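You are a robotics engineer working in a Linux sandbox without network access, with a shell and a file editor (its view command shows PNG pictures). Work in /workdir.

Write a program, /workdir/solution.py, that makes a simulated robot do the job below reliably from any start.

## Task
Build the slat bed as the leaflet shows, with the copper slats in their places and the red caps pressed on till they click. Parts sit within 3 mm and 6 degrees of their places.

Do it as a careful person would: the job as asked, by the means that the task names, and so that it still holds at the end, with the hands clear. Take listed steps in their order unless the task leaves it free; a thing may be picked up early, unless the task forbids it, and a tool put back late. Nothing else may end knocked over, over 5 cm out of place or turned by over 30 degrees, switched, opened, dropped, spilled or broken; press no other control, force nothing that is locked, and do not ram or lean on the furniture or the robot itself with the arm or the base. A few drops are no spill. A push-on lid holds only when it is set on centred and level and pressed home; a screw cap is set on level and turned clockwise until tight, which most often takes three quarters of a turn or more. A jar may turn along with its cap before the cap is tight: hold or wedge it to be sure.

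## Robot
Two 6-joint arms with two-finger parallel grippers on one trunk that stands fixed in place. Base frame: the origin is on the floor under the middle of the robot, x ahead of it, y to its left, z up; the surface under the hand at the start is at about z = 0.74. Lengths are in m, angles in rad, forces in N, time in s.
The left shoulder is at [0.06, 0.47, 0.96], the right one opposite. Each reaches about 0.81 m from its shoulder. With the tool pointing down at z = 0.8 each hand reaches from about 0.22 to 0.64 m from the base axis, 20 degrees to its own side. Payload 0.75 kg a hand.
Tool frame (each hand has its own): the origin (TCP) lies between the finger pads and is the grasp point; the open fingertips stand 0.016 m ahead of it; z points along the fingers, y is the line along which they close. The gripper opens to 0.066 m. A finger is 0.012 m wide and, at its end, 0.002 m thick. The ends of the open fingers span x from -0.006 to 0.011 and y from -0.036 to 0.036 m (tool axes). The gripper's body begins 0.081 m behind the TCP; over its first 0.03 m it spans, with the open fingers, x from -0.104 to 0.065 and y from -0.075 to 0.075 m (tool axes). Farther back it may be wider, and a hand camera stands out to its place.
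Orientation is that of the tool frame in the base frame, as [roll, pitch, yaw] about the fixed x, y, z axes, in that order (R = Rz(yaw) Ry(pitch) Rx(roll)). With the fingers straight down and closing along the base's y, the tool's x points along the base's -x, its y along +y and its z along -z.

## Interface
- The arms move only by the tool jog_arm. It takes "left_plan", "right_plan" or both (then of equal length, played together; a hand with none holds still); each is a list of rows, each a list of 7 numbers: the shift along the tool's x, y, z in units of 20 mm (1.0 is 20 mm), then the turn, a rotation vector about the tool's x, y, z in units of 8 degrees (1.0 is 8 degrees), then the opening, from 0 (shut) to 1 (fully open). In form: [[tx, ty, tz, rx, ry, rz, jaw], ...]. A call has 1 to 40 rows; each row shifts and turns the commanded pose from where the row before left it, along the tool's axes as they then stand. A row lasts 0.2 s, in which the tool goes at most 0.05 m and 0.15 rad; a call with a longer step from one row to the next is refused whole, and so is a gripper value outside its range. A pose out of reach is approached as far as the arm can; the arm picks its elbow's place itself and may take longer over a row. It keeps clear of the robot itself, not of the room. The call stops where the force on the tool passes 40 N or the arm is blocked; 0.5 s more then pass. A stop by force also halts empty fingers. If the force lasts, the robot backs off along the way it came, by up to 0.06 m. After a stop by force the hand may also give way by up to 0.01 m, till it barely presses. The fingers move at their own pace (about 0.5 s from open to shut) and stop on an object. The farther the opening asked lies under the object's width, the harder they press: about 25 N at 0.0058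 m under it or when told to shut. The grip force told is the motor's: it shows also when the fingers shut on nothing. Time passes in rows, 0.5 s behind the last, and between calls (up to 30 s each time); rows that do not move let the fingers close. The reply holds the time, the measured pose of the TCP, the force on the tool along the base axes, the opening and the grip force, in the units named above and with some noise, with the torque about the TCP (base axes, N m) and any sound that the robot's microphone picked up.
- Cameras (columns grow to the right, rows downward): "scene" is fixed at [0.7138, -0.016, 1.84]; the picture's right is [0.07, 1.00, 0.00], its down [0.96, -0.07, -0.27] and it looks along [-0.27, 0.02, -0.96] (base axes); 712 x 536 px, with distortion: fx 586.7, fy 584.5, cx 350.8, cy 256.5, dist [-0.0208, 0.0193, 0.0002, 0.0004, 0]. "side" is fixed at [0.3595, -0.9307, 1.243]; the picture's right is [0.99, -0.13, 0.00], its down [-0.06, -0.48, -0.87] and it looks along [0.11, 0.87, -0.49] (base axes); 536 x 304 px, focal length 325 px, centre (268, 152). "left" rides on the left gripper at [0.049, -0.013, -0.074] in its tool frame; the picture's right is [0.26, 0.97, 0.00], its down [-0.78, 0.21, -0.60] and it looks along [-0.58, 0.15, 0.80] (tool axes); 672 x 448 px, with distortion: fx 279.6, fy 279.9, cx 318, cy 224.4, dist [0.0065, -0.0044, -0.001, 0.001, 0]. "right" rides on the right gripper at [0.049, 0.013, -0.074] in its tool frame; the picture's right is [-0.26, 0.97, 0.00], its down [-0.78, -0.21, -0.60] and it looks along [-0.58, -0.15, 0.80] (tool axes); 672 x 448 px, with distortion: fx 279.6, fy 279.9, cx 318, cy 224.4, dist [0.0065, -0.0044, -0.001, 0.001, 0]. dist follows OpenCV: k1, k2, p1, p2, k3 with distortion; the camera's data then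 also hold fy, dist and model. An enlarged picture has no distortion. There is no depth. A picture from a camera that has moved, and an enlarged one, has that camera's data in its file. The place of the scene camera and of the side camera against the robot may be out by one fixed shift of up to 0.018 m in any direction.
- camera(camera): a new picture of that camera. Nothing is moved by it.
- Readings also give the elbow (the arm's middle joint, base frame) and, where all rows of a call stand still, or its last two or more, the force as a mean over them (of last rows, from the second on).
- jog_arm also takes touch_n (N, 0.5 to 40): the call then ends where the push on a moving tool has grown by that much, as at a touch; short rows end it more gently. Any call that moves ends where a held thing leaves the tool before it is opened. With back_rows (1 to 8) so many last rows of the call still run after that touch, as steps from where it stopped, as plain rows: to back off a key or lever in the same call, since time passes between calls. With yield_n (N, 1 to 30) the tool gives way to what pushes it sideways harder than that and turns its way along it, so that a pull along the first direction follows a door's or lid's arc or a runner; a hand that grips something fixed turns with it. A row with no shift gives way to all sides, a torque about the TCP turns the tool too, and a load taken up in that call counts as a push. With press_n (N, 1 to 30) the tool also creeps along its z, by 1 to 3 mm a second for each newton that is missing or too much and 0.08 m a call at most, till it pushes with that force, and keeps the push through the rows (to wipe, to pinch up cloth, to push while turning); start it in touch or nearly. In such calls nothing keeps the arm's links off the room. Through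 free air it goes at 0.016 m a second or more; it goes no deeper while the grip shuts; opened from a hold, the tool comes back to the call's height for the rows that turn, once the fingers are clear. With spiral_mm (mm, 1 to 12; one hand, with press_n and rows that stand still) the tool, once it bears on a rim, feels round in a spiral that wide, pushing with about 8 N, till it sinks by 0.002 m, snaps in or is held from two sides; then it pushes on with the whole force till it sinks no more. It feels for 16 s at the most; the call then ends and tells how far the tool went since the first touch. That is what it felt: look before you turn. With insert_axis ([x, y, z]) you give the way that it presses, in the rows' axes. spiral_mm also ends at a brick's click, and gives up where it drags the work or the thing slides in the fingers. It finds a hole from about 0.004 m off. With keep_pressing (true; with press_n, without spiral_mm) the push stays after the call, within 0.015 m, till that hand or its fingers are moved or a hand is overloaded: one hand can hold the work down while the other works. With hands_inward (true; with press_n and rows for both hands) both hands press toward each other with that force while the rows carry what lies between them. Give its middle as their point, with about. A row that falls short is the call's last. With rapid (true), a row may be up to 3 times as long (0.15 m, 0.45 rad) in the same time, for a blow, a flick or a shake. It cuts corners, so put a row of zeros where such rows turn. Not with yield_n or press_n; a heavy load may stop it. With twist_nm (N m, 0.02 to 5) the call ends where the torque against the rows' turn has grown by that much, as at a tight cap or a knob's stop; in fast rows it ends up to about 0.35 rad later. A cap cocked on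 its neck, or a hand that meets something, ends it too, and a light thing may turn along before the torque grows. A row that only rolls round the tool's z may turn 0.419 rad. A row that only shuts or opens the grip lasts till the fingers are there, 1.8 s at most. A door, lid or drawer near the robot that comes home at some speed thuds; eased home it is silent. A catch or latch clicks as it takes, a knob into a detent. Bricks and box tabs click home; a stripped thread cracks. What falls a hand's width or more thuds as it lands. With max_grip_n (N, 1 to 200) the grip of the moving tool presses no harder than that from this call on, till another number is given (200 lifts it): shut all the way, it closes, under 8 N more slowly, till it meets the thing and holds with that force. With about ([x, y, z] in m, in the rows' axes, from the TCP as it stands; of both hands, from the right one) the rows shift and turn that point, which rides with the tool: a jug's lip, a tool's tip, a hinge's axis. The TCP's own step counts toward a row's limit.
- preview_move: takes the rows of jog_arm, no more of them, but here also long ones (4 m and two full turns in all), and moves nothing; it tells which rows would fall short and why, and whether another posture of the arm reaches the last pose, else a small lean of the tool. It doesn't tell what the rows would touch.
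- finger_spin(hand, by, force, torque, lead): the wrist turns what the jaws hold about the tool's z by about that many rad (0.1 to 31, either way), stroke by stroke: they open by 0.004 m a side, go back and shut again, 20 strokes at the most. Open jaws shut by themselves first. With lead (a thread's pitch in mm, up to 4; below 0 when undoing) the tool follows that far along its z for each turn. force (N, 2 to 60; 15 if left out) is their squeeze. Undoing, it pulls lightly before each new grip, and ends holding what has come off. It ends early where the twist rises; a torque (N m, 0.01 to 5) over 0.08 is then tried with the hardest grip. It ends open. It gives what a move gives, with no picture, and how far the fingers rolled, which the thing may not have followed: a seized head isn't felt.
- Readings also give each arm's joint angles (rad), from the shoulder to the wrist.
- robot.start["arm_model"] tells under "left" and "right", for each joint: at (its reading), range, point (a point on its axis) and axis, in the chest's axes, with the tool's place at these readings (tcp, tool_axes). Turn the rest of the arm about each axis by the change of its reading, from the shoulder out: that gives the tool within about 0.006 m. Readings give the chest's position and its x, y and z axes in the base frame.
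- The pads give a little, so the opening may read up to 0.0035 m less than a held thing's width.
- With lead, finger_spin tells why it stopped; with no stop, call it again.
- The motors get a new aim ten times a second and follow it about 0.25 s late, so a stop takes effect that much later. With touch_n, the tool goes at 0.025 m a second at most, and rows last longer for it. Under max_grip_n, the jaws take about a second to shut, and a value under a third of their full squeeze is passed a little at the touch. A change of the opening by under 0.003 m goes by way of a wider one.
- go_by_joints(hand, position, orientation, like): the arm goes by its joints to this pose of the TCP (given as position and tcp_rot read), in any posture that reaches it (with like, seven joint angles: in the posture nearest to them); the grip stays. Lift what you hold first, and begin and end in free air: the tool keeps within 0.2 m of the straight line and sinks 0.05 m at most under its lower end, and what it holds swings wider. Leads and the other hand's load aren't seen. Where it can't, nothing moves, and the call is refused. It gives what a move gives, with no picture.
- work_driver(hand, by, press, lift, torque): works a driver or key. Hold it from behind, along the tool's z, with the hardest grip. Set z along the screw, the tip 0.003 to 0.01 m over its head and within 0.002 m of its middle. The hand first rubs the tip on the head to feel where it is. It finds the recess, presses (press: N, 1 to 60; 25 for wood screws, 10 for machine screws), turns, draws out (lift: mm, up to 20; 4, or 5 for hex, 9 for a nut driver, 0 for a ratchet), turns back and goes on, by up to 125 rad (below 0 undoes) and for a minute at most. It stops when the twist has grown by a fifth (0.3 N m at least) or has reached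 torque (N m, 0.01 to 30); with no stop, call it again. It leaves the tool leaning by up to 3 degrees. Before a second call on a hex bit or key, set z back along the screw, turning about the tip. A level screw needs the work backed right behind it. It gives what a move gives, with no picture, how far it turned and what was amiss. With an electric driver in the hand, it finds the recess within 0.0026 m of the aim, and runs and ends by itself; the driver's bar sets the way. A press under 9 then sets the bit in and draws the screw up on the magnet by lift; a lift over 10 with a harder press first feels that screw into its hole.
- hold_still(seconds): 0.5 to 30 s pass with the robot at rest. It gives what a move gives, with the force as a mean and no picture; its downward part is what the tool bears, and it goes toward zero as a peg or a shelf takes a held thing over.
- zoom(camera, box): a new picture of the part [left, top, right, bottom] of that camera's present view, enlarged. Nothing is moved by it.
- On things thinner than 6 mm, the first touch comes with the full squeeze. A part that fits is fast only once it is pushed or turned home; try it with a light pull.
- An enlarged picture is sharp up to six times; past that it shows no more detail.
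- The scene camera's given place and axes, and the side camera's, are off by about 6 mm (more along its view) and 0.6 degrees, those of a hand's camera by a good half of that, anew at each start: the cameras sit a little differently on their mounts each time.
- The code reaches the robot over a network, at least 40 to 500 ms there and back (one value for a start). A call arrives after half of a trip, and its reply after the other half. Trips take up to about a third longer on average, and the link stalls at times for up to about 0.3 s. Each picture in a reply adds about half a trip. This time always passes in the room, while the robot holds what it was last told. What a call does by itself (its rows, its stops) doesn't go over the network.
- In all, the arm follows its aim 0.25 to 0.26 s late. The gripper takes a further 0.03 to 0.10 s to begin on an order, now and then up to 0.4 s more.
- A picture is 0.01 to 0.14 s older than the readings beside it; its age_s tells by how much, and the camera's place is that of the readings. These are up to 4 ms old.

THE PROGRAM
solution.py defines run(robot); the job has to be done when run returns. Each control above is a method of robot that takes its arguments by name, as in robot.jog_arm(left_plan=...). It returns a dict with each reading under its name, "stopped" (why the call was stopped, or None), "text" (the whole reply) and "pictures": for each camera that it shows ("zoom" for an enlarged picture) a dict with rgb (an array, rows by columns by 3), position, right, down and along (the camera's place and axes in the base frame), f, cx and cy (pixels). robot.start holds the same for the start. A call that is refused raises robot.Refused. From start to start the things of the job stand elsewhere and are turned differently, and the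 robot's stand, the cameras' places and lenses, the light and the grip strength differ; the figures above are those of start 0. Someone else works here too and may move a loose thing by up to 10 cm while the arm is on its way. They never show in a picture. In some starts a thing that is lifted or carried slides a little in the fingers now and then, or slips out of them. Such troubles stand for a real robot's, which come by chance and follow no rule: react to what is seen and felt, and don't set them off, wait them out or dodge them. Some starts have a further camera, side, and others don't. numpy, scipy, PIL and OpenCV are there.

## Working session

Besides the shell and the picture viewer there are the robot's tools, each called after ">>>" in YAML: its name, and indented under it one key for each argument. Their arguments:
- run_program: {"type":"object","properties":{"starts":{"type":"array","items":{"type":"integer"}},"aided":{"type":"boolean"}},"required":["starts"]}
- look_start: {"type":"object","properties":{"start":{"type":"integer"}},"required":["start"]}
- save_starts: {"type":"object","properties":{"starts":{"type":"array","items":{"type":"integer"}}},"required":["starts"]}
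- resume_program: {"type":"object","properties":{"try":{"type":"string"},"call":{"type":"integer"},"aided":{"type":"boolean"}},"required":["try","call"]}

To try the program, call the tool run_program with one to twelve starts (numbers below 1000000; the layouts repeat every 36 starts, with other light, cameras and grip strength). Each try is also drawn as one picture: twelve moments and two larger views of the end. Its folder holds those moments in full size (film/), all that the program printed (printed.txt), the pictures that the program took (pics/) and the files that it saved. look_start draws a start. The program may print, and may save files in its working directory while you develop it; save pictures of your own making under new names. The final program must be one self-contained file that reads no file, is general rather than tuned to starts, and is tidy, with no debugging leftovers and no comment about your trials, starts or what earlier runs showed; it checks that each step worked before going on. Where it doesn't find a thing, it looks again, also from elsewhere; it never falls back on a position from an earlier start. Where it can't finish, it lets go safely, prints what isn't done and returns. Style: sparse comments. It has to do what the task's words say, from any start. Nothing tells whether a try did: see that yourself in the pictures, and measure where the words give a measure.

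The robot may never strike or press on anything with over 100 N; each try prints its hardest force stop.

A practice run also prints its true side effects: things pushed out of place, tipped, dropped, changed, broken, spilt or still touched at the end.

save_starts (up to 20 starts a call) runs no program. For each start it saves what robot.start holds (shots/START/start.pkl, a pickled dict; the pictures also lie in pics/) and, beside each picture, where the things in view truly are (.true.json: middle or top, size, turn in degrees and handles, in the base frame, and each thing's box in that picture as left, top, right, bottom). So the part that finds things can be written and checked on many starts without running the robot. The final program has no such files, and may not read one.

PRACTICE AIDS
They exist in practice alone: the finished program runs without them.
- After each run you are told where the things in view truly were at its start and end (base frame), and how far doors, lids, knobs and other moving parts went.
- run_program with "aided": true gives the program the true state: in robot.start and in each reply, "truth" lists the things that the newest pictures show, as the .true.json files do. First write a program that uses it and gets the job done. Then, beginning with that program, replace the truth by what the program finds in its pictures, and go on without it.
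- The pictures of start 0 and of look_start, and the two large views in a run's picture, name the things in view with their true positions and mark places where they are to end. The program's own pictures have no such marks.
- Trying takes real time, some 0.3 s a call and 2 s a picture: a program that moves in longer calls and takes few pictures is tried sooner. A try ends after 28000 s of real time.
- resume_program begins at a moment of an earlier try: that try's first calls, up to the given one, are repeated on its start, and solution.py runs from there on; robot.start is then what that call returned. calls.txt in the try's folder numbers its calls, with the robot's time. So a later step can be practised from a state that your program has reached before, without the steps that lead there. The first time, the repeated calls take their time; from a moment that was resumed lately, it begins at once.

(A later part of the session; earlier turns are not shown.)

```bash
cd /workdir; cat > dev/lg.sh <<'EOF'
#!/bin/sh
# lg.sh run from to : log lines of calls from..to
awk -v a=$2 -v b=$3 '/Traceback/{exit} /^\[/{n=substr($0,2,4)+0; if(n>=a&&n<=b) print}' /workdir/runs/$1/log.txt | grep -v "${4:-^$}" | sed 's/  */ /g' | cut -c1-180
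EOF
chmod +x dev/lg.sh; dev/lg.sh 020_start0 86 200 'miss\|inspect [lr]'; dev/lg.sh 020_start3 108 200 'miss\|inspect [lr]\| \. \|fit 0\|grasp\|poise'
```

```text
[ 86] . jog l n23 F[-7.1 2.5 1.3] o66.1 err [-0.2 1. -0.1]
[ 87] fit 0087_042 left f280 copper slat:0.71/108 ra:0.65/55 st:0.85/104 co:0.83/114 z2=2 d [-1.1 0. -0. ] (472.4 359.3 749.0 | -0.8 t0.1) 0.1s
[ 87] grasp left copper slat slat (1.2 0.0 36.0 | 180.0 t10.0)
[ 88] . jog l n14 F[-6.5 2.5 2.7] o16.0 err [-0.5 -1. 0.6]
[ 89] . jog l n4 F[-4. 1. 2.9] o2.7 
[ 89] insert left copper slat (-65.0 -0.0 27.4 | -90.0 t0.0)
[ 90] . jog r n40 F[ 0.8 -7.3 1.9] o66.0 
[ 91] . jog r n4 F[-0.1 -6.6 -0.2] o66.0 err [ 1.5 -0.6 -0.1]
[ 92] . jog l n31 F[-2.3 3.1 0.3] o2.7 err [ 0.2 0.2 -2.1]
[ 92] watch right copper slat 
[ 93] . jog r n40 F[0.4 0.6 4.1] o66.0 
[ 94] . jog r n12 F[0.2 2.2 3.1] o66.0 err [-0. -0.1 0.2]
[ 95] fit 0095_043 right f712 copper slat:0.84/179 fr:0.80/404 co:0.70/189 co:0.81/143 z2=4 d [ 0.5 -2. -0.7] (392.6 -46.1 793.5 | -53.6 t1.0) 0.2s
[ 96] fit 0096_044 left f280 copper slat:0.83/74 fr:0.78/165 co:0.70/148 co:0.87/32 z2=6 d [ 0.4 0.3 -0.1] (393.5 -46.5 793.8 | -53.6 t1.1) 0.1s
[ 96] -> inspect (-65.3 -1.7 54.0 | -90.1 t1.1) doubt 0.32
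[ 97] . jog l n7 F[-0.4 -1.3 1.3] o2.7 err [ 0.7 -0.1 0.3]
[ 98] fit 0098_045 right f721 copper slat:0.82/181 fr:0.76/498 co:0.71/226 co:0.83/146 z2=1 d [-0. -0.3 -0. ] (393.6 -45.3 773.3 | -53.4 t0.2) 0.2s
[ 99] fit 0099_046 left f280 copper slat:0.75/74 fr:0.72/161 co:0.63/158 co:0.87/5 z2=2 d [ 0.1 0.1 -0.1] (394.1 -45.9 773.5 | -53.4 t0.3) 0.1s
[ 99] -> inspect (-64.5 -1.7 33.7 | -90.0 t0.3) doubt 0.27
[ 100] . jog l n4 F[-4.4 7.6 8.5] o2.7 err [-0.4 0.3 3.8]
[ 100] release left 
[ 101] . jog l n4 F[-1.9 2.7 2.4] o9.4 
[ 102] . jog l n11 F[ 1.6 -1.6 -4.4] o9.4 err [-0.2 0.1 -2. ]
[ 103] . jog l n4 F[ 1.6 -1.7 -4.4] o65.6 
[ 104] fit 0104_047 right f725 copper slat:0.79/198 fr:0.76/576 co:0.70/227 co:0.78/209 z2=1 d [-0.2 0.3 0.2] (393.6 -45.2 769.8 | -53.5 t0.3) 0.1s
[ 105] fit 0105_048 left f280 copper slat:0.75/119 fr:0.85/222 co:0.65/182 co:0.75/184 z2=2 d [-0.1 -0.1 -0. ] (393.5 -45.3 769.7 | -53.5 t0.2) 0.0s
[ 105] -> inspect (-64.6 -0.9 29.9 | -90.0 t0.2) doubt 0.22
[ 105] TROUBLE the copper slat does not sit right
[ 108] release right 
[ 114] -> inspect (-0.8 53.5 9.1 | -0.1 t0.2) doubt 0.35
[ 114] CK 263.80
[ 114] fit comb
[ 114] route comb (410.6 -89.7 747.0 | 7.1 t0.0)
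[ 114] -> route [('right', 23, '0.0 0.0')]
[ 114] take right comb (489.7 -338.6 781.7 | -179.3 t0.3)
[ 118] insert right comb (-0.0 -54.0 6.9 | -0.0 t0.0)
[ 119] watch left comb 
[ 122] -> inspect (0.1 -53.1 62.5 | 0.1 t0.5) doubt 0.32
[ 125] -> inspect (-0.7 -54.5 33.1 | 0.1 t0.4) doubt 0.28
[ 126] release right 
[ 131] -> inspect (0.5 -54.3 9.2 | -0.1 t0.4) doubt 0.44
[ 131] CK 298.10
[ 131] fit copper slat
[ 131] route copper slat (339.4 -44.2 767.4 | 97.1 t0.1)
[ 131] -> route [('left', 34, '0.0 0.0')]
[ 131] take left copper slat (500.0 258.6 785.0 | -176.7 t10.0)
[ 135] insert left copper slat (-65.0 0.0 27.4 | -90.0 t0.0)
[ 138] watch right copper slat 
[ 142] -> inspect (-65.4 1.3 50.9 | -89.9 t0.7) doubt 0.37
[ 145] -> inspect (-65.1 1.4 32.3 | -89.9 t0.4) doubt 0.28
[ 146] release left 
[ 151] -> inspect (-65.2 0.1 29.8 | -89.7 t0.3) doubt 0.22
[ 151] CK 356.90
[ 151] fit copper slat
[ 151] route copper slat (390.9 -37.6 767.5 | 97.1 t0.1)
[ 151] -> route [('left', 34, '0.0 0.0')]
[ 151] take left copper slat (498.2 284.8 785.0 | -176.7 t10.0)
[ 155] insert left copper slat (-13.0 0.0 27.4 | -90.0 t0.0)
[ 156] watch right copper slat 
[ 158] -> inspect (-13.9 -0.2 57.1 | -90.0 t0.3) doubt 0.35
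[ 161] -> inspect (-13.1 -0.6 35.9 | -89.8 t3.5) doubt 0.27
[ 164] -> inspect (-14.5 1.1 57.0 | -89.9 t1.4) doubt 0.28
[ 167] -> inspect (-13.4 1.6 32.4 | -89.8 t0.8) doubt 0.24
[ 168] release left 
[ 173] -> inspect (-13.0 0.4 29.7 | -89.7 t0.2) doubt 0.23
[ 173] CK 399.50
[ 173] fit copper slat
[ 173] route copper slat (416.7 -34.2 767.5 | 97.1 t0.1)
[ 173] -> route [('left', 24, '0.1 0.1')]
[ 173] take left copper slat (482.7 310.2 785.0 | -176.7 t10.0)
[ 177] insert left copper slat (13.0 0.0 27.4 | -90.0 t0.0)
[ 178] watch right copper slat 
[ 181] -> inspect (11.4 1.8 56.0 | -89.9 t0.8) doubt 0.32
[ 184] -> inspect (12.8 1.4 31.4 | -89.7 t0.1) doubt 0.25
[ 185] release left 
[ 190] -> inspect (13.0 0.5 29.8 | -89.9 t0.2) doubt 0.24
[ 190] TROUBLE the copper slat does not sit right
```

```bash
cd /workdir; dev/lg.sh 020_start7 38 200 'miss\|inspect [lr]\|grasp\|poise' | cut -c1-150; dev/lg.sh 020_start28 56 95 'miss\|inspect [lr]\|grasp\|poise'
```

```text
[ 38] fit 0038_020 right f280 frame:0.78/384 tr:0.67/64 co:0.80/93 co:0.72/78 fe:0.99/7 fe:0.89/19 z2=5 d [ 0.1 -0.1 -0. ] (573.2 -11.8 739.8 | -17.9 
[ 38] CK 85.20
[ 38] place_frame
[ 38] frame_goal
[ 38] -> frame_goal (573.2 -11.8 739.8 | -17.9 t0.1)(443.2 -11.8 740.0 | -17.9 t0.0)
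[ 38] slide (443.2 -11.8 740.0 | -17.9 t0.0)
[ 39] . jog l n34 F[-6.8 4.7 2.1] o66.1 err [ 0.4 1.5 -0.4]
[ 40] fit 0040_021 left f280 frame:0.73/208 z2=1 d [ 0.4 -0.5 -0. ] (573.6 -12.2 739.8 | -17.9 t0.1) 0.1s
[ 41] . jog r n15 F[-12. -12.5 -1.3] o66.0 err [-0.3 -0.1 -1.3]
[ 42] fit 0042_022 right f280 frame:0.82/234 z2=0 d [ 0. 0.5 -0. ] (573.6 -11.7 739.8 | -17.9 t0.1) 0.1s
[ 43] . jog l n14 F[-6.3 6.1 2.3] o34.1 err [ 1.1 2.4 -0.7]
[ 44] . jog l n4 F[-6.6 7.2 5.7] o16.0 
[ 45] . jog r n14 F[2.8 2. 1.9] o21.7 err [-0.2 -0.4 0.6]
[ 46] . jog r n4 F[4. 3. 4.8] o4.0 
[ 47] . jog l n7 F[ 16.2 -12.8 -7.5] o16.0 r n7 F[19.3 17.1 -7.8] o4.0 err [ 7.3 -0. 0.4] err [ 7.4 -0.2 0.4]
[ 48] fit 0048_023 scene f1418 frame:0.86/392 z2=0 d [ 0.8 0.2 -0. ] (556.8 -11.6 740.0 | -17.9 t0.0) 0.2s
[ 49] . jog l n7 F[ 16.9 -15.1 -12.3] o16.0 r n7 F[18. 16.9 -9.6] o4.0 err [ 8.1 -0.5 0.6] err [ 8.4 -0.6 0.8]
[ 50] fit 0050_024 scene f1405 frame:0.84/395 z2=0 d [0.1 0.1 0. ] (532.8 -12.0 740.0 | -17.7 t0.0) 0.2s
[ 51] . jog l n7 F[ 16. -12.9 -8.4] o16.1 r n7 F[ 17.7 16.8 -11.7] o4.0 err [ 8.8 -0.2 1. ] err [ 8.9 -0.4 1.1]
[ 52] fit 0052_025 scene f1392 frame:0.84/383 z2=0 d [-0.1 0. 0. ] (508.4 -11.5 740.0 | -17.7 t0.0) 0.2s
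[ 53] . jog l n7 F[ 12.9 -12.7 -9.2] o16.1 r n7 F[ 17.3 18.2 -12.6] o4.0 err [10.1 -0.1 1.4] err [ 9.9 -0.2 1.2]
[ 54] fit 0054_026 scene f1379 frame:0.82/379 z2=0 d [ 0.1 -0.2 -0. ] (484.7 -11.5 740.0 | -17.7 t0.0) 0.2s
[ 55] . jog l n7 F[ 9.8 -11.6 -14.3] o16.0 r n7 F[ 12.5 14.6 -12.9] o3.9 err [ 5.5 0.3 -1.7] err [ 5.3 0.6 -0.9]
[ 56] fit 0056_027 scene f1364 frame:0.82/377 z2=0 d [ 0. -0.2 -0. ] (455.1 -11.1 740.0 | -17.7 t0.0) 0.1s
[ 57] . jog l n7 F[ 11.5 -12.6 -14.9] o16.0 r n7 F[ 14.4 15.9 -11.7] o3.9 err [ 6.2 0.2 -1.8] err [ 6.9 0.2 -1.1]
[ 58] fit 0058_028 scene f1359 frame:0.81/380 z2=0 d [-0.3 0.2 -0. ] (444.7 -11.4 740.0 | -17.6 t0.0) 0.2s
[ 59] . jog l n5 F[ 0.9 -2.1 -4.3] o16.0 r n5 F[-0.7 -0.1 -6.4] o3.9 
[ 60] . jog l n4 F[ 1. -0.7 0.8] o33.8 
[ 61] . jog r n4 F[-1.6 -1.4 -2. ] o22.0 
[ 62] . jog l n13 F[ 0.1 -1.5 -5.9] o33.8 err [-0.3 1.4 -1.1]
[ 63] . jog r n13 F[ 0. -0.2 -5.5] o22.0 err [ 1. -0. -1.3]
[ 64] fit 0064_029 scene f1359 frame:0.79/407 z2=0 d [-0.6 -0.2 0. ] (444.1 -11.6 740.0 | -17.6 t0.0) 0.1s
[ 65] fit 0065_030 left f280 frame:0.68/216 z2=2 d [-0. -0.3 -0.1] (444.1 -11.9 739.9 | -17.6 t0.0) 0.1s
[ 66] fit 0066_031 right f280 frame:0.82/207 z2=4 d [ 0.1 -0.2 -0.1] (444.2 -12.1 739.7 | -17.5 t0.1) 0.1s
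[ 66] frame_goal
[ 66] -> frame_goal False
[ 66] CK 138.70
[ 66] fit pan
[ 66] route pan (444.2 -12.1 746.6 | -17.5 t0.1)
[ 66] -> route [('right', 44, '0.0 0.1')]
[ 66] take right pan (649.8 -361.5 767.5 | -178.9 t10.0)
[ 67] . jog r n19 F[-12.5 -2.8 -0.7] o66.4 err [-1.6 0.8 -1.5]
[ 68] fit 0068_032 right f280 pan:0.71/217 z2=1 d [-1.3 -0.6 -0.1] (647.9 -397.8 744.9 | 1.2 t0.0) 0.1s
[ 69] . jog r n15 F[-13.8 -2.3 2.9] o20.5 err [-0.6 -0.1 -0.9]
[ 70] . jog r n4 F[-12.6 -1.8 2.3] o2.7 
[ 70] insert right pan (-0.0 0.0 6.9 | 180.0 t0.0)
[ 71] . jog l n40 F[2. 8.3 3. ] o33.8 
[ 72] . jog l n4 F[1.1 6.5 0.1] o33.8 err [-0.5 -0.3 -1.5]
[ 73] . jog r n40 F[-13.1 -12.3 -2.1] o2.7 
[ 74] . jog r n11 F[2. 3. 1.9] o2.7 err [0.7 0.6 1. ]
[ 74] watch left pan 
[ 75] . jog l n40 F[-10.4 3.5 0.2] o66.0 
[ 76] . jog l n5 F[-4.3 1.8 1.9] o66.0 err [ 1.2 1.2 -0.6]
[ 77] fit 0077_033 left f794 pan:0.79/272 fr:0.83/254 z2=13 d [-1. -0.3 0.5] (442.7 -13.2 758.8 | 162.3 t1.1) 0.2s
[ 78] fit 0078_034 right f280 pan:0.66/117 fr:0.77/106 z2=7 d [-0.5 -0.1 -0.2] (442.5 -14.8 757.9 | 162.4 t1.5) 0.1s
[ 78] -> inspect (0.6 -2.8 18.2 | -179.9 t1.5) doubt 0.43
[ 79] . jog r n7 F[4.9 5.9 6. ] o2.7 err [0.3 0.7 0.2]
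[ 80] fit 0080_035 left f803 pan:0.84/230 fr:0.87/249 z2=2 d [-0.1 -0. 0.4] (443.0 -11.4 747.2 | 162.5 t0.5) 0.1s
[ 81] fit 0081_036 right f280 pan:0.59/117 fr:0.72/99 z2=5 d [ 0. 0. -0.3] (443.7 -13.0 746.7 | 162.6 t0.5) 0.1s
[ 81] -> inspect (1.2 -0.8 6.9 | -179.7 t0.4) doubt 0.37
[ 82] . jog r n7 F[ 3.6 2.9 -6.8] o2.7 err [-0.2 -2.4 -0.2]
[ 83] fit 0083_037 left f798 pan:0.78/271 fr:0.86/253 z2=1 d [ 0.2 -0.1 0.4] (442.9 -14.6 760.6 | 162.1 t0.6) 0.1s
[ 84] fit 0084_038 right f280 pan:0.65/118 fr:0.77/108 z2=4 d [ 0. 0. -0.2] (443.6 -15.8 760.2 | 162.2 t0.8) 0.1s
[ 84] -> inspect (2.0 -3.5 20.5 | 179.8 t0.7) doubt 0.36
[ 85] . jog r n7 F[ -9.6 -10.4 2.9] o2.7 err [1.1 0.1 0.7]
[ 86] fit 0086_039 left f801 pan:0.83/229 fr:0.88/249 z2=1 d [-0.3 0. -0.1] (443.8 -11.8 747.2 | 162.3 t0.6) 0.1s
[ 87] fit 0087_040 right f280 pan:0.56/117 fr:0.71/99 z2=5 d [ 0.1 0. -0.2] (444.2 -13.4 746.7 | 162.3 t0.6) 0.1s
[ 87] -> inspect (1.8 -1.1 7.0 | -180.0 t0.4) doubt 0.33
[ 88] . jog r n7 F[ 0.5 0.3 -8.1] o2.7 err [-0.3 0.1 -1.8]
[ 89] fit 0089_041 left f791 pan:0.79/271 fr:0.86/251 z2=0 d [ 0. -0. 0.3] (442.6 -11.8 759.0 | 162.2 t0.4) 0.1s
[ 90] fit 0090_042 right f280 pan:0.65/117 fr:0.76/109 z2=3 d [ 0. -0. -0.2] (442.9 -13.1 758.6 | 162.3 t0.5) 0.1s
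[ 90] -> inspect (0.5 -1.2 18.9 | 180.0 t0.5) doubt 0.33
[ 91] . jog r n7 F[-7.2 -6. 3.7] o2.7 err [0.3 0. 0.5]
[ 92] fit 0092_043 left f800 pan:0.82/229 fr:0.87/249 z2=1 d [-0.1 -0. 0.1] (443.2 -11.9 747.2 | 162.0 t0.5) 0.1s
[ 93] fit 0093_044 right f280 pan:0.56/117 fr:0.73/97 z2=3 d [ 0.1 0.1 -0.1] (443.7 -13.6 746.8 | 162.2 t0.5) 0.1s
[ 93] -> inspect (1.3 -1.5 7.0 | 179.9 t0.4) doubt 0.32
[ 94] . jog r n7 F[ 5.6 4.8 -8.7] o2.7 err [0.3 0. 0.2]
[ 95] fit 0095_045 left f788 pan:0.80/270 fr:0.85/253 z2=0 d [ 0.2 -0.1 0.4] (443.5 -11.9 761.2 | 162.2 t0.6) 0.1s
[ 96] fit 0096_046 right f280 pan:0.65/114 fr:0.77/111 z2=6 d [ 0.1 0. -0.3] (444.2 -13.3 761.0 | 162.4 t0.7) 0.1s
[ 96] -> inspect (1.7 -1.1 21.3 | -179.9 t0.5) doubt 0.32
[ 97] . jog r n7 F[-4.6 -5.4 2.4] o2.7 err [1.7 1.3 1.1]
[ 98] fit 0098_047 left f794 pan:0.84/228 fr:0.88/252 z2=1 d [-0.5 0.1 -0.3] (444.5 -10.4 747.6 | 162.0 t0.7) 0.1s
[ 99] fit 0099_048 right f280 pan:0.63/117 fr:0.72/100 z2=3 d [-0. -0. 0.] (444.7 -11.6 746.7 | 162.1 t0.6) 0.1s
[ 99] -> inspect (1.7 0.7 7.0 | 179.8 t0.4) doubt 0.31
[ 100] . jog r n7 F[ 6.5 6.4 -6.3] o2.7 err [-0.5 0.3 -0.9]
[ 101] fit 0101_049 left f785 pan:0.81/271 fr:0.86/251 z2=0 d [ 0.3 -0.1 0.2] (442.5 -11.5 760.0 | 162.6 t0.4) 0.1s
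[ 102] fit 0102_050 right f280 pan:0.66/116 fr:0.77/106 z2=4 d [ 0.1 0.2 -0.1] (443.2 -13.0 759.6 | 162.7 t0.5) 0.1s
[ 102] -> inspect (0.7 -1.1 19.9 | -179.6 t0.4) doubt 0.32
[ 103] . jog r n7 F[-5.7 -5.6 3.7] o2.7 err [0.1 0.7 0.5]
[ 104] fit 0104_051 left f801 pan:0.84/228 fr:0.87/248 z2=0 d [-0.3 0.1 -0.1] (442.8 -11.0 747.2 | 162.3 t0.6) 0.1s
[ 105] fit 0105_052 right f280 pan:0.60/117 fr:0.72/100 z2=3 d [ 0. 0. -0.2] (443.1 -12.2 746.6 | 162.5 t0.6) 0.1s
[ 105] -> inspect (0.4 -0.4 6.9 | -179.9 t0.4) doubt 0.30
[ 105] release right 
[ 106] . jog r n4 F[-5.3 -6.2 3.1] o12.5 
[ 107] . jog r n13 F[ 1.5 1.8 -4. ] o12.5 err [-0.1 0.8 -1. ]
[ 108] . jog r n4 F[11.3 12.6 -1.8] o66.0 
[ 109] fit 0109_053 left f800 pan:0.85/239 fr:0.88/272 z2=1 d [-0.1 -0.4 -0.2] (443.0 -12.6 746.4 | 162.1 t0.4) 0.1s
[ 110] fit 0110_054 right f280 pan:0.73/215 fr:0.88/326 z2=5 d [0. 0.2 0.2] (443.0 -12.4 746.6 | 162.0 t0.3) 0.1s
[ 110] -> inspect (0.3 -0.4 6.8 | 179.7 t0.1) doubt 0.30
[ 110] CK 220.50
[ 110] fit comb
[ 110] route comb (459.2 39.5 746.7 | -17.7 t0.2)
[ 110] -> route [('right', 41, '1.5 0.1'), ('left', 31, '0.3 0.5')]
[ 110] take right comb (534.1 -208.7 781.7 | 1.0 t20.0)
[ 111] . jog r n16 F[ 9.4 7.3 -1.7] o66.0 err [0.6 1. 1.4]
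[ 112] fit 0112_055 right f280 comb:0.72/179 tr:0.61/112 co:0.74/166 z2=4 d [ 0.3 0.4 -0. ] (592.6 -207.3 749.2 | 1.0 t0.2) 0.1s
[ 113] . jog r n14 F[-8.8 -4.9 3.6] o20.5 err [-1.4 0.6 -0.1]
[ 114] . jog r n4 F[-9.3 -5.3 2.8] o3.9 
[ 115] . jog r n25 F[ -4. -18.4 -3.3] o3.9 err [-1.5 0.1 -2.6]
[ 115] take left comb (351.0 80.4 887.3 | -179.6 t20.1)
[ 116] . jog l n30 F[-3.2 3.3 -0.4] o66.0 err [ 0.9 0.1 -1.6]
[ 117] fit 0117_056 left f280 comb:0.81/187 z2=1 d [ 0.3 -0.4 -1.7] (318.8 80.7 853.4 | 0.2 t0.6) 0.1s
[ 118] . jog l n13 F[ 10.2 -11.4 -0.9] o20.4 err [ 1.8 -0.2 1.2]
[ 119] . jog l n4 F[ 4.4 -3.8 -0.6] o3.9 
[ 120] . jog r n4 F[ -2.1 -11.5 -1.8] o19.8 
[ 121] . jog r n9 F[ 0.2 0.3 -5.2] o19.8 err [-0.6 -0.6 -0.3]
[ 121] insert left comb (0.0 54.0 6.9 | -180.0 t0.0)
[ 121] TROUBLE the arms are in each other's way
[ 56] fit 0056_030 left f1054 pan:0.66/247 fr:0.71/316 z2=1 d [0.1 0.3 0.6] (462.8 -151.2 762.4 | 90.7 t0.4) 0.1s
[ 57] fit 0057_031 right f280 pan:0.85/110 fr:0.76/102 z2=5 d [-0.2 0. -0.2] (463.5 -149.8 762.2 | 90.7 t0.3) 0.1s
[ 57] -> inspect (1.9 -1.8 22.0 | -0.1 t0.3) doubt 0.29
[ 58] . jog r n7 F[1.2 1.7 1.3] o2.4 err [0.7 0.3 0.9]
[ 59] fit 0059_032 left f1070 pan:0.66/242 fr:0.72/330 z2=1 d [ 0.1 -0.2 0.2] (462.5 -151.5 748.1 | 91.1 t0.2) 0.2s
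[ 60] fit 0060_033 right f280 pan:0.88/111 fr:0.77/87 z2=2 d [-0. -0. -0.2] (463.5 -150.6 747.8 | 91.1 t0.1) 0.1s
[ 60] -> inspect (1.1 -1.8 7.6 | 0.3 t0.1) doubt 0.28
[ 61] . jog r n7 F[ 9.6 7.3 -8. ] o2.4 err [ 0.3 -0.8 0.6]
[ 62] fit 0062_034 left f1055 pan:0.65/245 fr:0.71/308 z2=1 d [0.1 0.3 0.5] (462.1 -152.4 762.2 | 90.7 t0.2) 0.2s
[ 63] fit 0063_035 right f280 pan:0.86/110 fr:0.74/100 z2=5 d [-0.1 -0. -0.3] (462.8 -151.0 762.1 | 90.7 t0.1) 0.1s
[ 63] -> inspect (0.8 -1.1 21.9 | -0.1 t0.1) doubt 0.28
[ 64] . jog r n7 F[1. 1.9 2.4] o2.4 err [ 0.5 -0.1 0.3]
[ 65] fit 0065_036 left f1071 pan:0.68/242 fr:0.71/328 z2=1 d [-0. -0.2 -0.1] (462.2 -152.1 747.3 | 90.7 t0.2) 0.2s
[ 66] fit 0066_037 right f280 pan:0.86/111 fr:0.77/83 z2=3 d [ 0.1 -0.1 -0.3] (463.2 -151.2 747.1 | 90.7 t0.1) 0.1s
[ 66] -> inspect (0.6 -1.5 7.0 | -0.1 t0.1) doubt 0.27
[ 67] . jog r n7 F[ 7.3 6.1 -8. ] o2.4 err [ 0.4 -0.1 -0.5]
[ 68] fit 0068_038 left f1056 pan:0.67/245 fr:0.71/310 z2=1 d [0. 0. 0.3] (462.2 -151.9 761.0 | 90.6 t0.3) 0.1s
[ 69] fit 0069_039 right f280 pan:0.86/111 fr:0.77/101 z2=4 d [-0.3 0.1 -0.1] (462.8 -150.6 760.9 | 90.7 t0.1) 0.1s
[ 69] -> inspect (1.1 -1.0 20.7 | -0.2 t0.1) doubt 0.27
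[ 70] . jog r n7 F[-0.3 -0.6 3.6] o2.4 err [-0.7 0.1 0.2]
[ 71] fit 0071_040 left f1071 pan:0.67/242 fr:0.71/324 z2=1 d [0.1 0.3 0. ] (461.1 -151.4 747.2 | 90.8 t0.0) 0.1s
[ 72] fit 0072_041 right f280 pan:0.89/110 fr:0.74/84 z2=1 d [ 0.1 -0.1 -0.2] (462.2 -150.1 747.0 | 90.8 t0.0) 0.1s
[ 72] -> inspect (1.7 -0.4 6.8 | -0.0 t0.0) doubt 0.27
[ 73] . jog r n7 F[ 3.9 2.4 -7.7] o2.4 err [-0.9 0.2 0.5]
[ 74] fit 0074_042 left f1054 pan:0.65/245 fr:0.71/308 z2=1 d [0.1 0.1 0.5] (460.9 -151.5 761.9 | 90.9 t0.1) 0.1s
[ 75] fit 0075_043 right f280 pan:0.86/110 fr:0.80/100 z2=6 d [-0.1 -0. -0.3] (461.9 -150.3 761.8 | 90.8 t0.2) 0.1s
[ 75] -> inspect (1.5 -0.1 21.7 | 0.0 t0.2) doubt 0.27
[ 76] . jog r n7 F[-0.5 0.2 2.9] o2.4 err [-0.2 0.2 0.3]
[ 77] fit 0077_044 left f1071 pan:0.67/242 fr:0.71/324 z2=1 d [ 0.1 -0.2 0. ] (461.6 -151.8 747.3 | 90.7 t0.1) 0.1s
[ 78] fit 0078_045 right f280 pan:0.86/111 fr:0.77/83 z2=2 d [-0. -0. -0.2] (462.8 -150.7 747.0 | 90.8 t0.1) 0.1s
[ 78] -> inspect (1.0 -1.0 6.8 | -0.1 t0.1) doubt 0.26
[ 78] release right 
[ 79] . jog r n4 F[1.5 1.2 0.3] o12.3 
[ 80] . jog r n13 F[ 0.4 0.7 -6.4] o12.3 err [ 1.3 -1.8 -0.5]
[ 81] . jog r n4 F[ 0.2 -0.8 -4.9] o65.6 
[ 82] fit 0082_046 left f1073 pan:0.77/312 fr:0.74/459 z2=2 d [-1. -1.2 0.1] (461.8 -152.0 747.0 | 90.8 t0.1) 0.1s
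[ 83] fit 0083_047 right f280 pan:0.72/229 fr:0.83/331 z2=1 d [ 0.2 -0. -0.1] (462.0 -152.0 746.9 | 90.7 t0.1) 0.0s
[ 83] -> inspect (-0.3 -0.2 6.8 | -0.1 t0.1) doubt 0.27
[ 83] CK 139.20
[ 83] fit comb
[ 83] route comb (407.8 -152.5 747.1 | 90.8 t0.0)
[ 83] -> route [('right', 23, '0.0 0.0')]
[ 83] take right comb (466.2 -367.7 781.8 | -168.1 t0.2)
[ 84] . jog r n20 F[ 9.9 2.8 -2.1] o65.6 err [0.8 1.1 0.4]
[ 85] fit 0085_048 right f280 comb:0.66/191 tr:0.72/166 co:0.67/204 z2=3 d [-0.2 -0.1 -0.1] (463.2 -368.4 749.3 | 11.9 t0.3) 0.1s
[ 86] . jog r n14 F[0.6 0. 2.4] o19.8 err [1.5 0.2 1.7]
[ 87] . jog r n4 F[1.1 0.7 5.8] o3.7 
[ 87] insert right comb (-0.0 54.0 6.9 | -0.0 t0.0)
[ 88] . jog r n31 F[1.5 1.7 0.7] o3.7 err [1. 0.7 0.5]
[ 88] watch left comb 
[ 89] fit 0089_049 left f760 comb:0.73/350 fr:0.75/362 z2=1 d [-0.1 1.1 0.5] (408.8 -150.8 804.4 | 90.7 t0.1) 0.1s
[ 90] fit 0090_050 right f280 comb:0.68/110 fr:0.92/155 z2=5 d [-0.1 -0.2 -0.1] (409.5 -149.8 804.0 | 90.7 t0.2) 0.1s
[ 91] fit 0091_051 scene f2109 comb:0.76/179 fr:0.71/484 z2=16 d [-0.4 -0.8 0.1] (409.1 -150.5 804.1 | 90.8 t0.1) 0.0s
[ 91] -> inspect (2.2 52.4 64.0 | -0.1 t0.1) doubt 0.20
[ 92] . jog r n9 F[-0.4 0.9 2.3] o3.7 err [-0. -0. 2.]
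[ 93] fit 0093_052 left f783 comb:0.73/339 fr:0.76/369 z2=21 d [ 0. 2.2 -0. ] (407.7 -150.6 776.4 | 90.8 t3.5) 0.1s
[ 94] fit 0094_053 right f280 comb:0.76/110 fr:0.90/121 z2=4 d [-0.1 -0.2 -0.1] (408.3 -149.5 776.1 | 90.7 t3.5) 0.0s
[ 94] -> inspect (3.2 53.2 36.0 | -0.1 t3.5) doubt 0.29
[ 95] . jog r n8 F[ 1.6 1.5 -9.1] o3.7 err [-0.1 0.5 0.4]
```

```bash
cd /workdir; wc -l src/*.py; cat src/a_geometry.py
```

```text
  366 src/a_geometry.py
  372 src/b_vision.py
  281 src/c_arm.py
  142 src/d_cell.py
  557 src/e_job.py
 1718 total
"""Builds the slat bed of the leaflet with both arms.

Things are located by fitting their edges to the camera pictures. One Kalman filter holds their
places together with the errors of the cameras and arms, so each picture also calibrates the robot.
"""
import functools
import itertools
from collections import namedtuple

import cv2
import numpy as np
from scipy.spatial import ConvexHull

cv2.setNumThreads(1)

MM = 1e-3
TABLE = 0.74
CRUISE = TABLE + 0.108          # nothing that travels hangs lower than this
COPPER_SLOTS = (3, 5, 6, 8)
PITCH = 26
FULL_OPENING = 0.066


class Trouble(Exception):
    """A step did not work out."""


# ---------------------------------------------------------------- poses

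def pose(p=(0, 0, 0), R=None):
    T = np.eye(4)
    T[:3, 3] = p
    if R is not None:
        T[:3, :3] = R
    return T


def rot_y(a):
    c, s = np.cos(a), np.sin(a)
    return np.array([[c, 0, s], [0, 1, 0], [-s, 0, c]])


def rot_z(a):
    c, s = np.cos(a), np.sin(a)
    return np.array([[c, -s, 0], [s, c, 0], [0, 0, 1]])


def flat(x, y, z, yaw=0.0):
    return pose((x, y, z), rot_z(yaw))


def yaw_of(T):
    return np.arctan2(T[1, 0], T[0, 0])


def twist(v):
    return pose(v[:3], cv2.Rodrigues(np.array(v[3:], float))[0])


def untwist(T):
    return np.r_[T[:3, 3], cv2.Rodrigues(T[:3, :3])[0].ravel()]


def inv(T):
    return pose(-T[:3, 3] @ T[:3, :3], T[:3, :3].T)


def carry(T, points):
    return np.asarray(points) @ T[:3, :3].T + T[:3, 3]


def raised(T, height):
    return pose((0, 0, height)) @ T


def backed(T, distance):
    return T @ pose((0, 0, -distance))


def between(A, B, share):
    return A @ twist(share * untwist(inv(A) @ B))


def pointing(heading, lean):
    """Tool axes for fingers that point down and lean toward a heading."""
    return rot_z(heading) @ rot_y(np.pi - lean)


def spread(mm, degrees):
    return np.r_[np.broadcast_to(mm, 3) * MM, np.radians(np.broadcast_to(degrees, 3))]


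# ---------------------------------------------------------------- shapes (in mm)

def corners(xs, ys, zs):
    return np.array(list(itertools.product(xs, ys, zs)), float)


def rectangle(x0, x1, y0, y1, z):
    return [(x0, y0, z), (x1, y0, z), (x1, y1, z), (x0, y1, z)]


def rounded(half_x, half_y, radius, z):
    return [(sx * (half_x - radius) + radius * np.cos(a), sy * (half_y - radius) + radius * np.sin(a), z)
            for k, (sx, sy) in enumerate([(1, 1), (-1, 1), (-1, -1), (1, -1)])
            for a in (k + np.arange(4) / 3) * np.pi / 2]


def circle(x, y, z, radius, n):
    return [(x + radius * np.cos(a), y + radius * np.sin(a), z) for a in np.arange(n) * 2 * np.pi / n]


def along_edges(edges, step):
    """Points along line segments, with their directions, segment numbers and spacings."""
    first, run = edges[:, 0], edges[:, 1] - edges[:, 0]
    length = np.linalg.norm(run, axis=1)
    count = np.maximum(1, (length / step).astype(int))
    k = np.repeat(np.arange(len(edges)), count)
    share = (np.arange(len(k)) - np.repeat(np.cumsum(count) - count, count) + 0.5) / count[k]
    return first[k] + run[k] * share[:, None], (run / length[:, None])[k], k, (length / count)[k]


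class Shape:
    """Edges to be seen, and convex solids that hide things or collide."""

    def __init__(self):
        self.edges, self.hulls, self.posts = [], [], []

    def line(self, points, closed=False):
        points = np.array(points, float) * MM
        self.edges += list(zip(points, np.roll(points, -1, 0)))[:None if closed else -1]

    def solid(self, points):
        self.hulls.append(np.array(points, float) * MM)

    def prism(self, near, far):
        self.line(near, True)
        self.line(far, True)
        for pair in zip(near, far):
            self.line(pair)

    def plate(self, profile, thickness):
        self.prism(*([(x, y, z) for x, z in profile] for y in (-thickness / 2, thickness / 2)))

    def block(self, near, far):
        self.prism(near, far)
        self.solid(near + far)

    def post(self, x, y, radius, z0, z1):
        self.posts.append(np.array([x, y, radius, z0, z1]) * MM)
        self.solid(circle(x, y, z0, radius, 8) + circle(x, y, z1, radius, 8))

    def done(self):
        self.edges = np.array(self.edges)
        planes = [np.unique(ConvexHull(h).equations.round(7), axis=0) for h in self.hulls]
        most = max(map(len, planes))
        self.planes = np.array([np.resize(p, (most, 4)) for p in planes])
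        vertices = np.vstack(self.hulls)
        self.low, self.high = vertices.min(0), vertices.max(0)
        self.box = corners(*zip(self.low, self.high))
        self.vertices = vertices
        self.skin = np.vstack([vertices, along_edges(self.edges, 5 * MM)[0]])
        return self


FLOOR, BLOCK_TOP, PIN_TOP, COMB_Y, PIN_X, PIN_Y = 6.9, 49.4, 66, 54, 143, 76
COMB_TOP, NOTCH_FLOOR, FENCE_BASE, CAP_TOP = 38.3, 20.5, 4.5, 16.8
NOTCHES = (np.arange(10) - 4.5) * PITCH
TRAY_SIZE, TRAY_FLOOR, HOLDER_FLOOR, TRAY_COMBS = (170, 137.5), 5, 9, (107.5, 77.5)
RACK_SIZE = (100, 138.5)


def frame_shape():
    s = Shape()
    length, width, wall, inner, block = 152, 90, 43.2, 86.4, (136.2, 148)
    s.line(rectangle(-length, length, -width, width, 2.9), True)
    s.line(rectangle(-block[0], block[0], -inner, inner, FLOOR), True)
    s.solid(corners((-length, length), (-width, width), (0, FLOOR)))
    near, far, top, bevel = COMB_Y - 2.5, COMB_Y + 2.5, BLOCK_TOP, 2
    middle = [(-near, FLOOR), (-near, top - bevel), (bevel - near, top), (near - bevel, top),
              (near, top - bevel), (near, FLOOR)]
    outer = [(far, FLOOR), (far, top - bevel), (far + bevel, top), (86, top), (86, FLOOR)]
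    for e in (1, -1):
        s.line([(-length, e * width, 2.9), (-length, e * width, wall), (length, e * width, wall),
                (length, e * width, 2.9)])
        s.line([(-block[0], e * inner, wall), (block[0], e * inner, wall)])
        s.line([(e * length, -inner, 45.4), (e * length, inner, 45.4)])
        s.solid(corners((-length, length), (e * width, e * inner), (0, wall)))
        s.solid(corners((e * length, e * block[1]), (-inner, inner), (0, 45.4)))
        for profile in (middle, outer, [(-y, z) for y, z in outer]):
            s.line([(e * block[0], y, z) for y, z in profile])
            s.line([(e * block[1], y, z) for y, z in profile[1:-1]])
            for y, z in profile[1:-1]:
                s.line([(e * x, y, z) for x in block])
            s.solid([(e * x, y, z) for y, z in profile for x in block])
        for y in (PIN_Y, -PIN_Y):
            s.post(e * PIN_X, y, 3.5, top, PIN_TOP - 1.1)
            s.line(circle(e * PIN_X, y, PIN_TOP - 1.1, 3.5, 12), True)
            s.line(circle(e * PIN_X, y, PIN_TOP, 2.4, 8), True)
    return s.done()


def pan_shape():
    s = Shape()
    s.line(rounded(100, 37, 6, 19), True)
    s.line(rounded(97.5, 34.5, 4, 19), True)
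    s.line(rounded(100, 37, 6, 0.5), True)
    s.solid(corners((-97, 97), (-34, 34), (0, 2)))
    for e in (1, -1):
        s.solid(corners((-94, 94), (e * 34.7, e * 36.8), (0, 19)))
        s.solid(corners((e * 97.7, e * 99.8), (-31, 31), (0, 19)))
    return s.done()


def comb_shape():
    s = Shape()
    length, top, bevel = 147, COMB_TOP, 2
    profile = [(length, top), (length, bevel), (length - bevel, 0), (bevel - length, 0),
               (-length, bevel), (-length, top)]
    for x in NOTCHES:
        profile += [(x - 4, top), (x - 2, top - bevel), (x - 2, NOTCH_FLOOR), (x + 2, NOTCH_FLOOR),
                    (x + 2, top - bevel), (x + 4, top)]
    s.plate(profile, 4)
    s.solid(corners((bevel - length, length - bevel), (-2, 2), (0, NOTCH_FLOOR)))
    for a, b in zip(np.r_[-length, NOTCHES + 2], np.r_[NOTCHES - 2, length]):
        tooth = [(a, bevel), (b, bevel), (a, top - bevel), (b, top - bevel), (a + bevel, top), (b - bevel, top)]
        s.solid([(x, y, z) for x, z in tooth for y in (-2, 2)])
    return s.done()


def slat_shape():
    s = Shape()
    half = [(83, 0), (85, 2), (85, 19.2), (64, 19.2), (64, 37.6), (62, 39.6)]
    s.plate(half + [(-x, z) for x, z in half[::-1]], 2.6)
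    for piece in (half[:3], [(64, 0)] + half[4:]):
        s.solid([(e * x, y, z) for x, z in piece for e in (1, -1) for y in (-1.3, 1.3)])
    return s.done()


def fence_shape():
    s = Shape()
    s.block(rectangle(-152, 152, -10, 10, 0), rectangle(-152, 152, -10, 10, FENCE_BASE))
    s.block(rectangle(-104.6, 104.6, -2.8, 2.8, FENCE_BASE), rectangle(-104.6, 104.6, -2.8, 2.8, 35.3))
    for x in (PIN_X, -PIN_X):
        s.line(circle(x, 0, FENCE_BASE, 4.3, 12), True)
    return s.done()


def cap_shape():
    s = Shape()
    s.post(0, 0, 8, 0, CAP_TOP - 0.8)
    s.line(circle(0, 0, CAP_TOP - 0.8, 8, 16), True)
    s.line(circle(0, 0, 0, 8, 16), True)
    return s.done()


def tray_shape(size, holders):
    s = Shape()
    x, y = size
    s.line(rounded(x, y, 12, 9), True)
    s.line(rounded(x - 4, y - 4, 8, 9), True)
    s.solid(corners((4 - x, x - 4), (4 - y, y - 4), (0, TRAY_FLOOR)))
    for e in (1, -1):
        s.solid(corners((12 - x, x - 12), (e * (y - 4), e * y), (0, 9)))
        s.solid(corners((e * (x - 4), e * x), (12 - y, y - 12), (0, 9)))
        s.solid(corners((e * (holders[0] - 5), e * (holders[0] + 5)), holders[1:], (TRAY_FLOOR, 20)))
    return s.done()


@functools.lru_cache(None)
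def finger_shape(opening_mm):
    s = Shape()
    g = opening_mm / 2
    levels = [(16.5, -3, 10, 0, 2.5), (0, -9, 13, 0, 9), (-22, -18, 18, 1.5, 20), (-46, -29, 31, 4, 29),
              (-75, -24, 24, 6, 29)]
    for e in (1, -1):
        faces = [rectangle(x0, x1, e * (g + y0), e * (g + y1), z) for z, x0, x1, y0, y1 in levels]
        for near, far in zip(faces, faces[1:]):
            s.block(near, far)
    return s.done()


def hand_shape():
    s = Shape()
    s.block(rectangle(-24, 24, -78, 78, -73), rectangle(-36, 33, -78, 78, -102))
    s.block(rectangle(-42, 42, -40, 40, -102), rectangle(-42, 42, -42, 42, -235))
    s.block(rectangle(-110, -40, -27, 27, -92), rectangle(-120, -40, -27, 27, -122))
    s.block(rectangle(-120, -40, -27, 27, -122), rectangle(-82, -40, -27, 27, -141))
    s.block(rectangle(42, 62, -27, 27, -70), rectangle(24, 68, -27, 27, -94))
    return s.done()


def link_shape():
    s = Shape()
    s.block(rectangle(-45, 45, -50, 50, -45), rectangle(-40, 40, -42, 42, 300))
    return s.done()


def backdrop_shape():
    """Space kept free for what stands behind the work, such as the leaflet."""
    s = Shape()
    s.block(rectangle(0, 300, -900, 900, 0), rectangle(130, 300, -900, 900, 330))
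    return s.done()


def sweep_shape():
    """The frame with room for the fingers that slide it."""
    s = Shape()
    s.block(rectangle(-160, 160, -98, 98, 0), rectangle(-160, 160, -98, 98, 60))
    return s.done()


FRAME, HAND, LINK, BACKDROP, SWEEP = frame_shape(), hand_shape(), link_shape(), backdrop_shape(), sweep_shape()
TRAY, RACK = tray_shape(TRAY_SIZE, (100, 65, 120)), tray_shape(RACK_SIZE, (50, -128, 128))

# tip: height of the fingertips on the part; offsets, walls: where it may be gripped; turns: symmetry;
# wide, slack: opening added to take it and to let it go; weight in N
Kind = namedtuple("Kind", "name shape thickness tip offsets walls turns wide slack weight")
PAN = Kind("pan", pan_shape(), 2.7, 4.5, (-40, -20, 0, 20, 40), (35.8, -35.8), 2, 18, 10, 1.3)
COMB = Kind("comb", comb_shape(), 4, 16, (-52, -26, 0, 26, 52), (0,), 2, 16, 7, 3.2)
SLAT = Kind("slat", slat_shape(), 2.6, 18, (-40, -27, -14, 0, 14, 27, 40), (0,), 2, 13, 7, 1.2)
FENCE = Kind("fence", fence_shape(), 5.6, 15, (-50, -25, 0, 25, 50), (0,), 2, 18, 6, 3.2)
CAP = Kind("cap", cap_shape(), 16, 3, (0,), (0,), 12, 20, 10, 0)


def distance_to(shape, T, points, limit):
    local = (points - T[:3, 3]) @ T[:3, :3]
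    local = local[((local > shape.low - limit) & (local < shape.high + limit)).all(1)]
    if not len(local):
        return limit
    planes = shape.planes.reshape(-1, 4)
    depth = (local @ planes[:, :3].T + planes[:, 3]).reshape(len(local), *shape.planes.shape[:2])
    return min(limit, depth.max(2).min())


def gap(these, those, limit=0.02):
    """Least distance, up to the limit, between two lists of (shape, pose)."""
    for (a, A), (b, B) in itertools.product(these, those):
        box = carry(inv(A) @ B, b.box)
        if (box.min(0) < a.high + limit).all() and (box.max(0) > a.low - limit).all():
            limit = min(distance_to(a, A, carry(B, b.skin), limit), distance_to(b, B, carry(A, a.skin), limit))
            if limit <= 0:
                break
    return limit


def lowest(bodies):
    return min((shape.vertices @ T[2, :3]).min() + T[2, 3] for shape, T in bodies)


def hidden(eye, points, bodies):
    """Which points the bodies hide from the eye."""
    out = np.zeros(len(points), bool)
    for shape, T in bodies:
        origin, rays = (eye - T[:3, 3]) @ T[:3, :3], (points - eye) @ T[:3, :3] + 1e-12
        a, b = (shape.low - origin) / rays, (shape.high - origin) / rays
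        enter, leave = np.minimum(a, b).max(1), np.maximum(a, b).min(1)
        near = np.flatnonzero(~out & (np.maximum(enter, 0) < np.minimum(leave, 1)))
        if len(near):
            height = shape.planes[..., :3] @ origin + shape.planes[..., 3] + 0.35 * MM
            outside = height.max(1) > 0.004
            planes = shape.planes[outside]
            slope = (rays[near] @ planes[..., :3].reshape(-1, 3).T).reshape(len(near), *planes.shape[:2])
            t = -height[outside] / (slope + 1e-15)
            out[near] = (np.where(slope < 0, t, 0).max(2) < np.where(slope >= 0, t, 1).min(2)).any(1)
    return out
```

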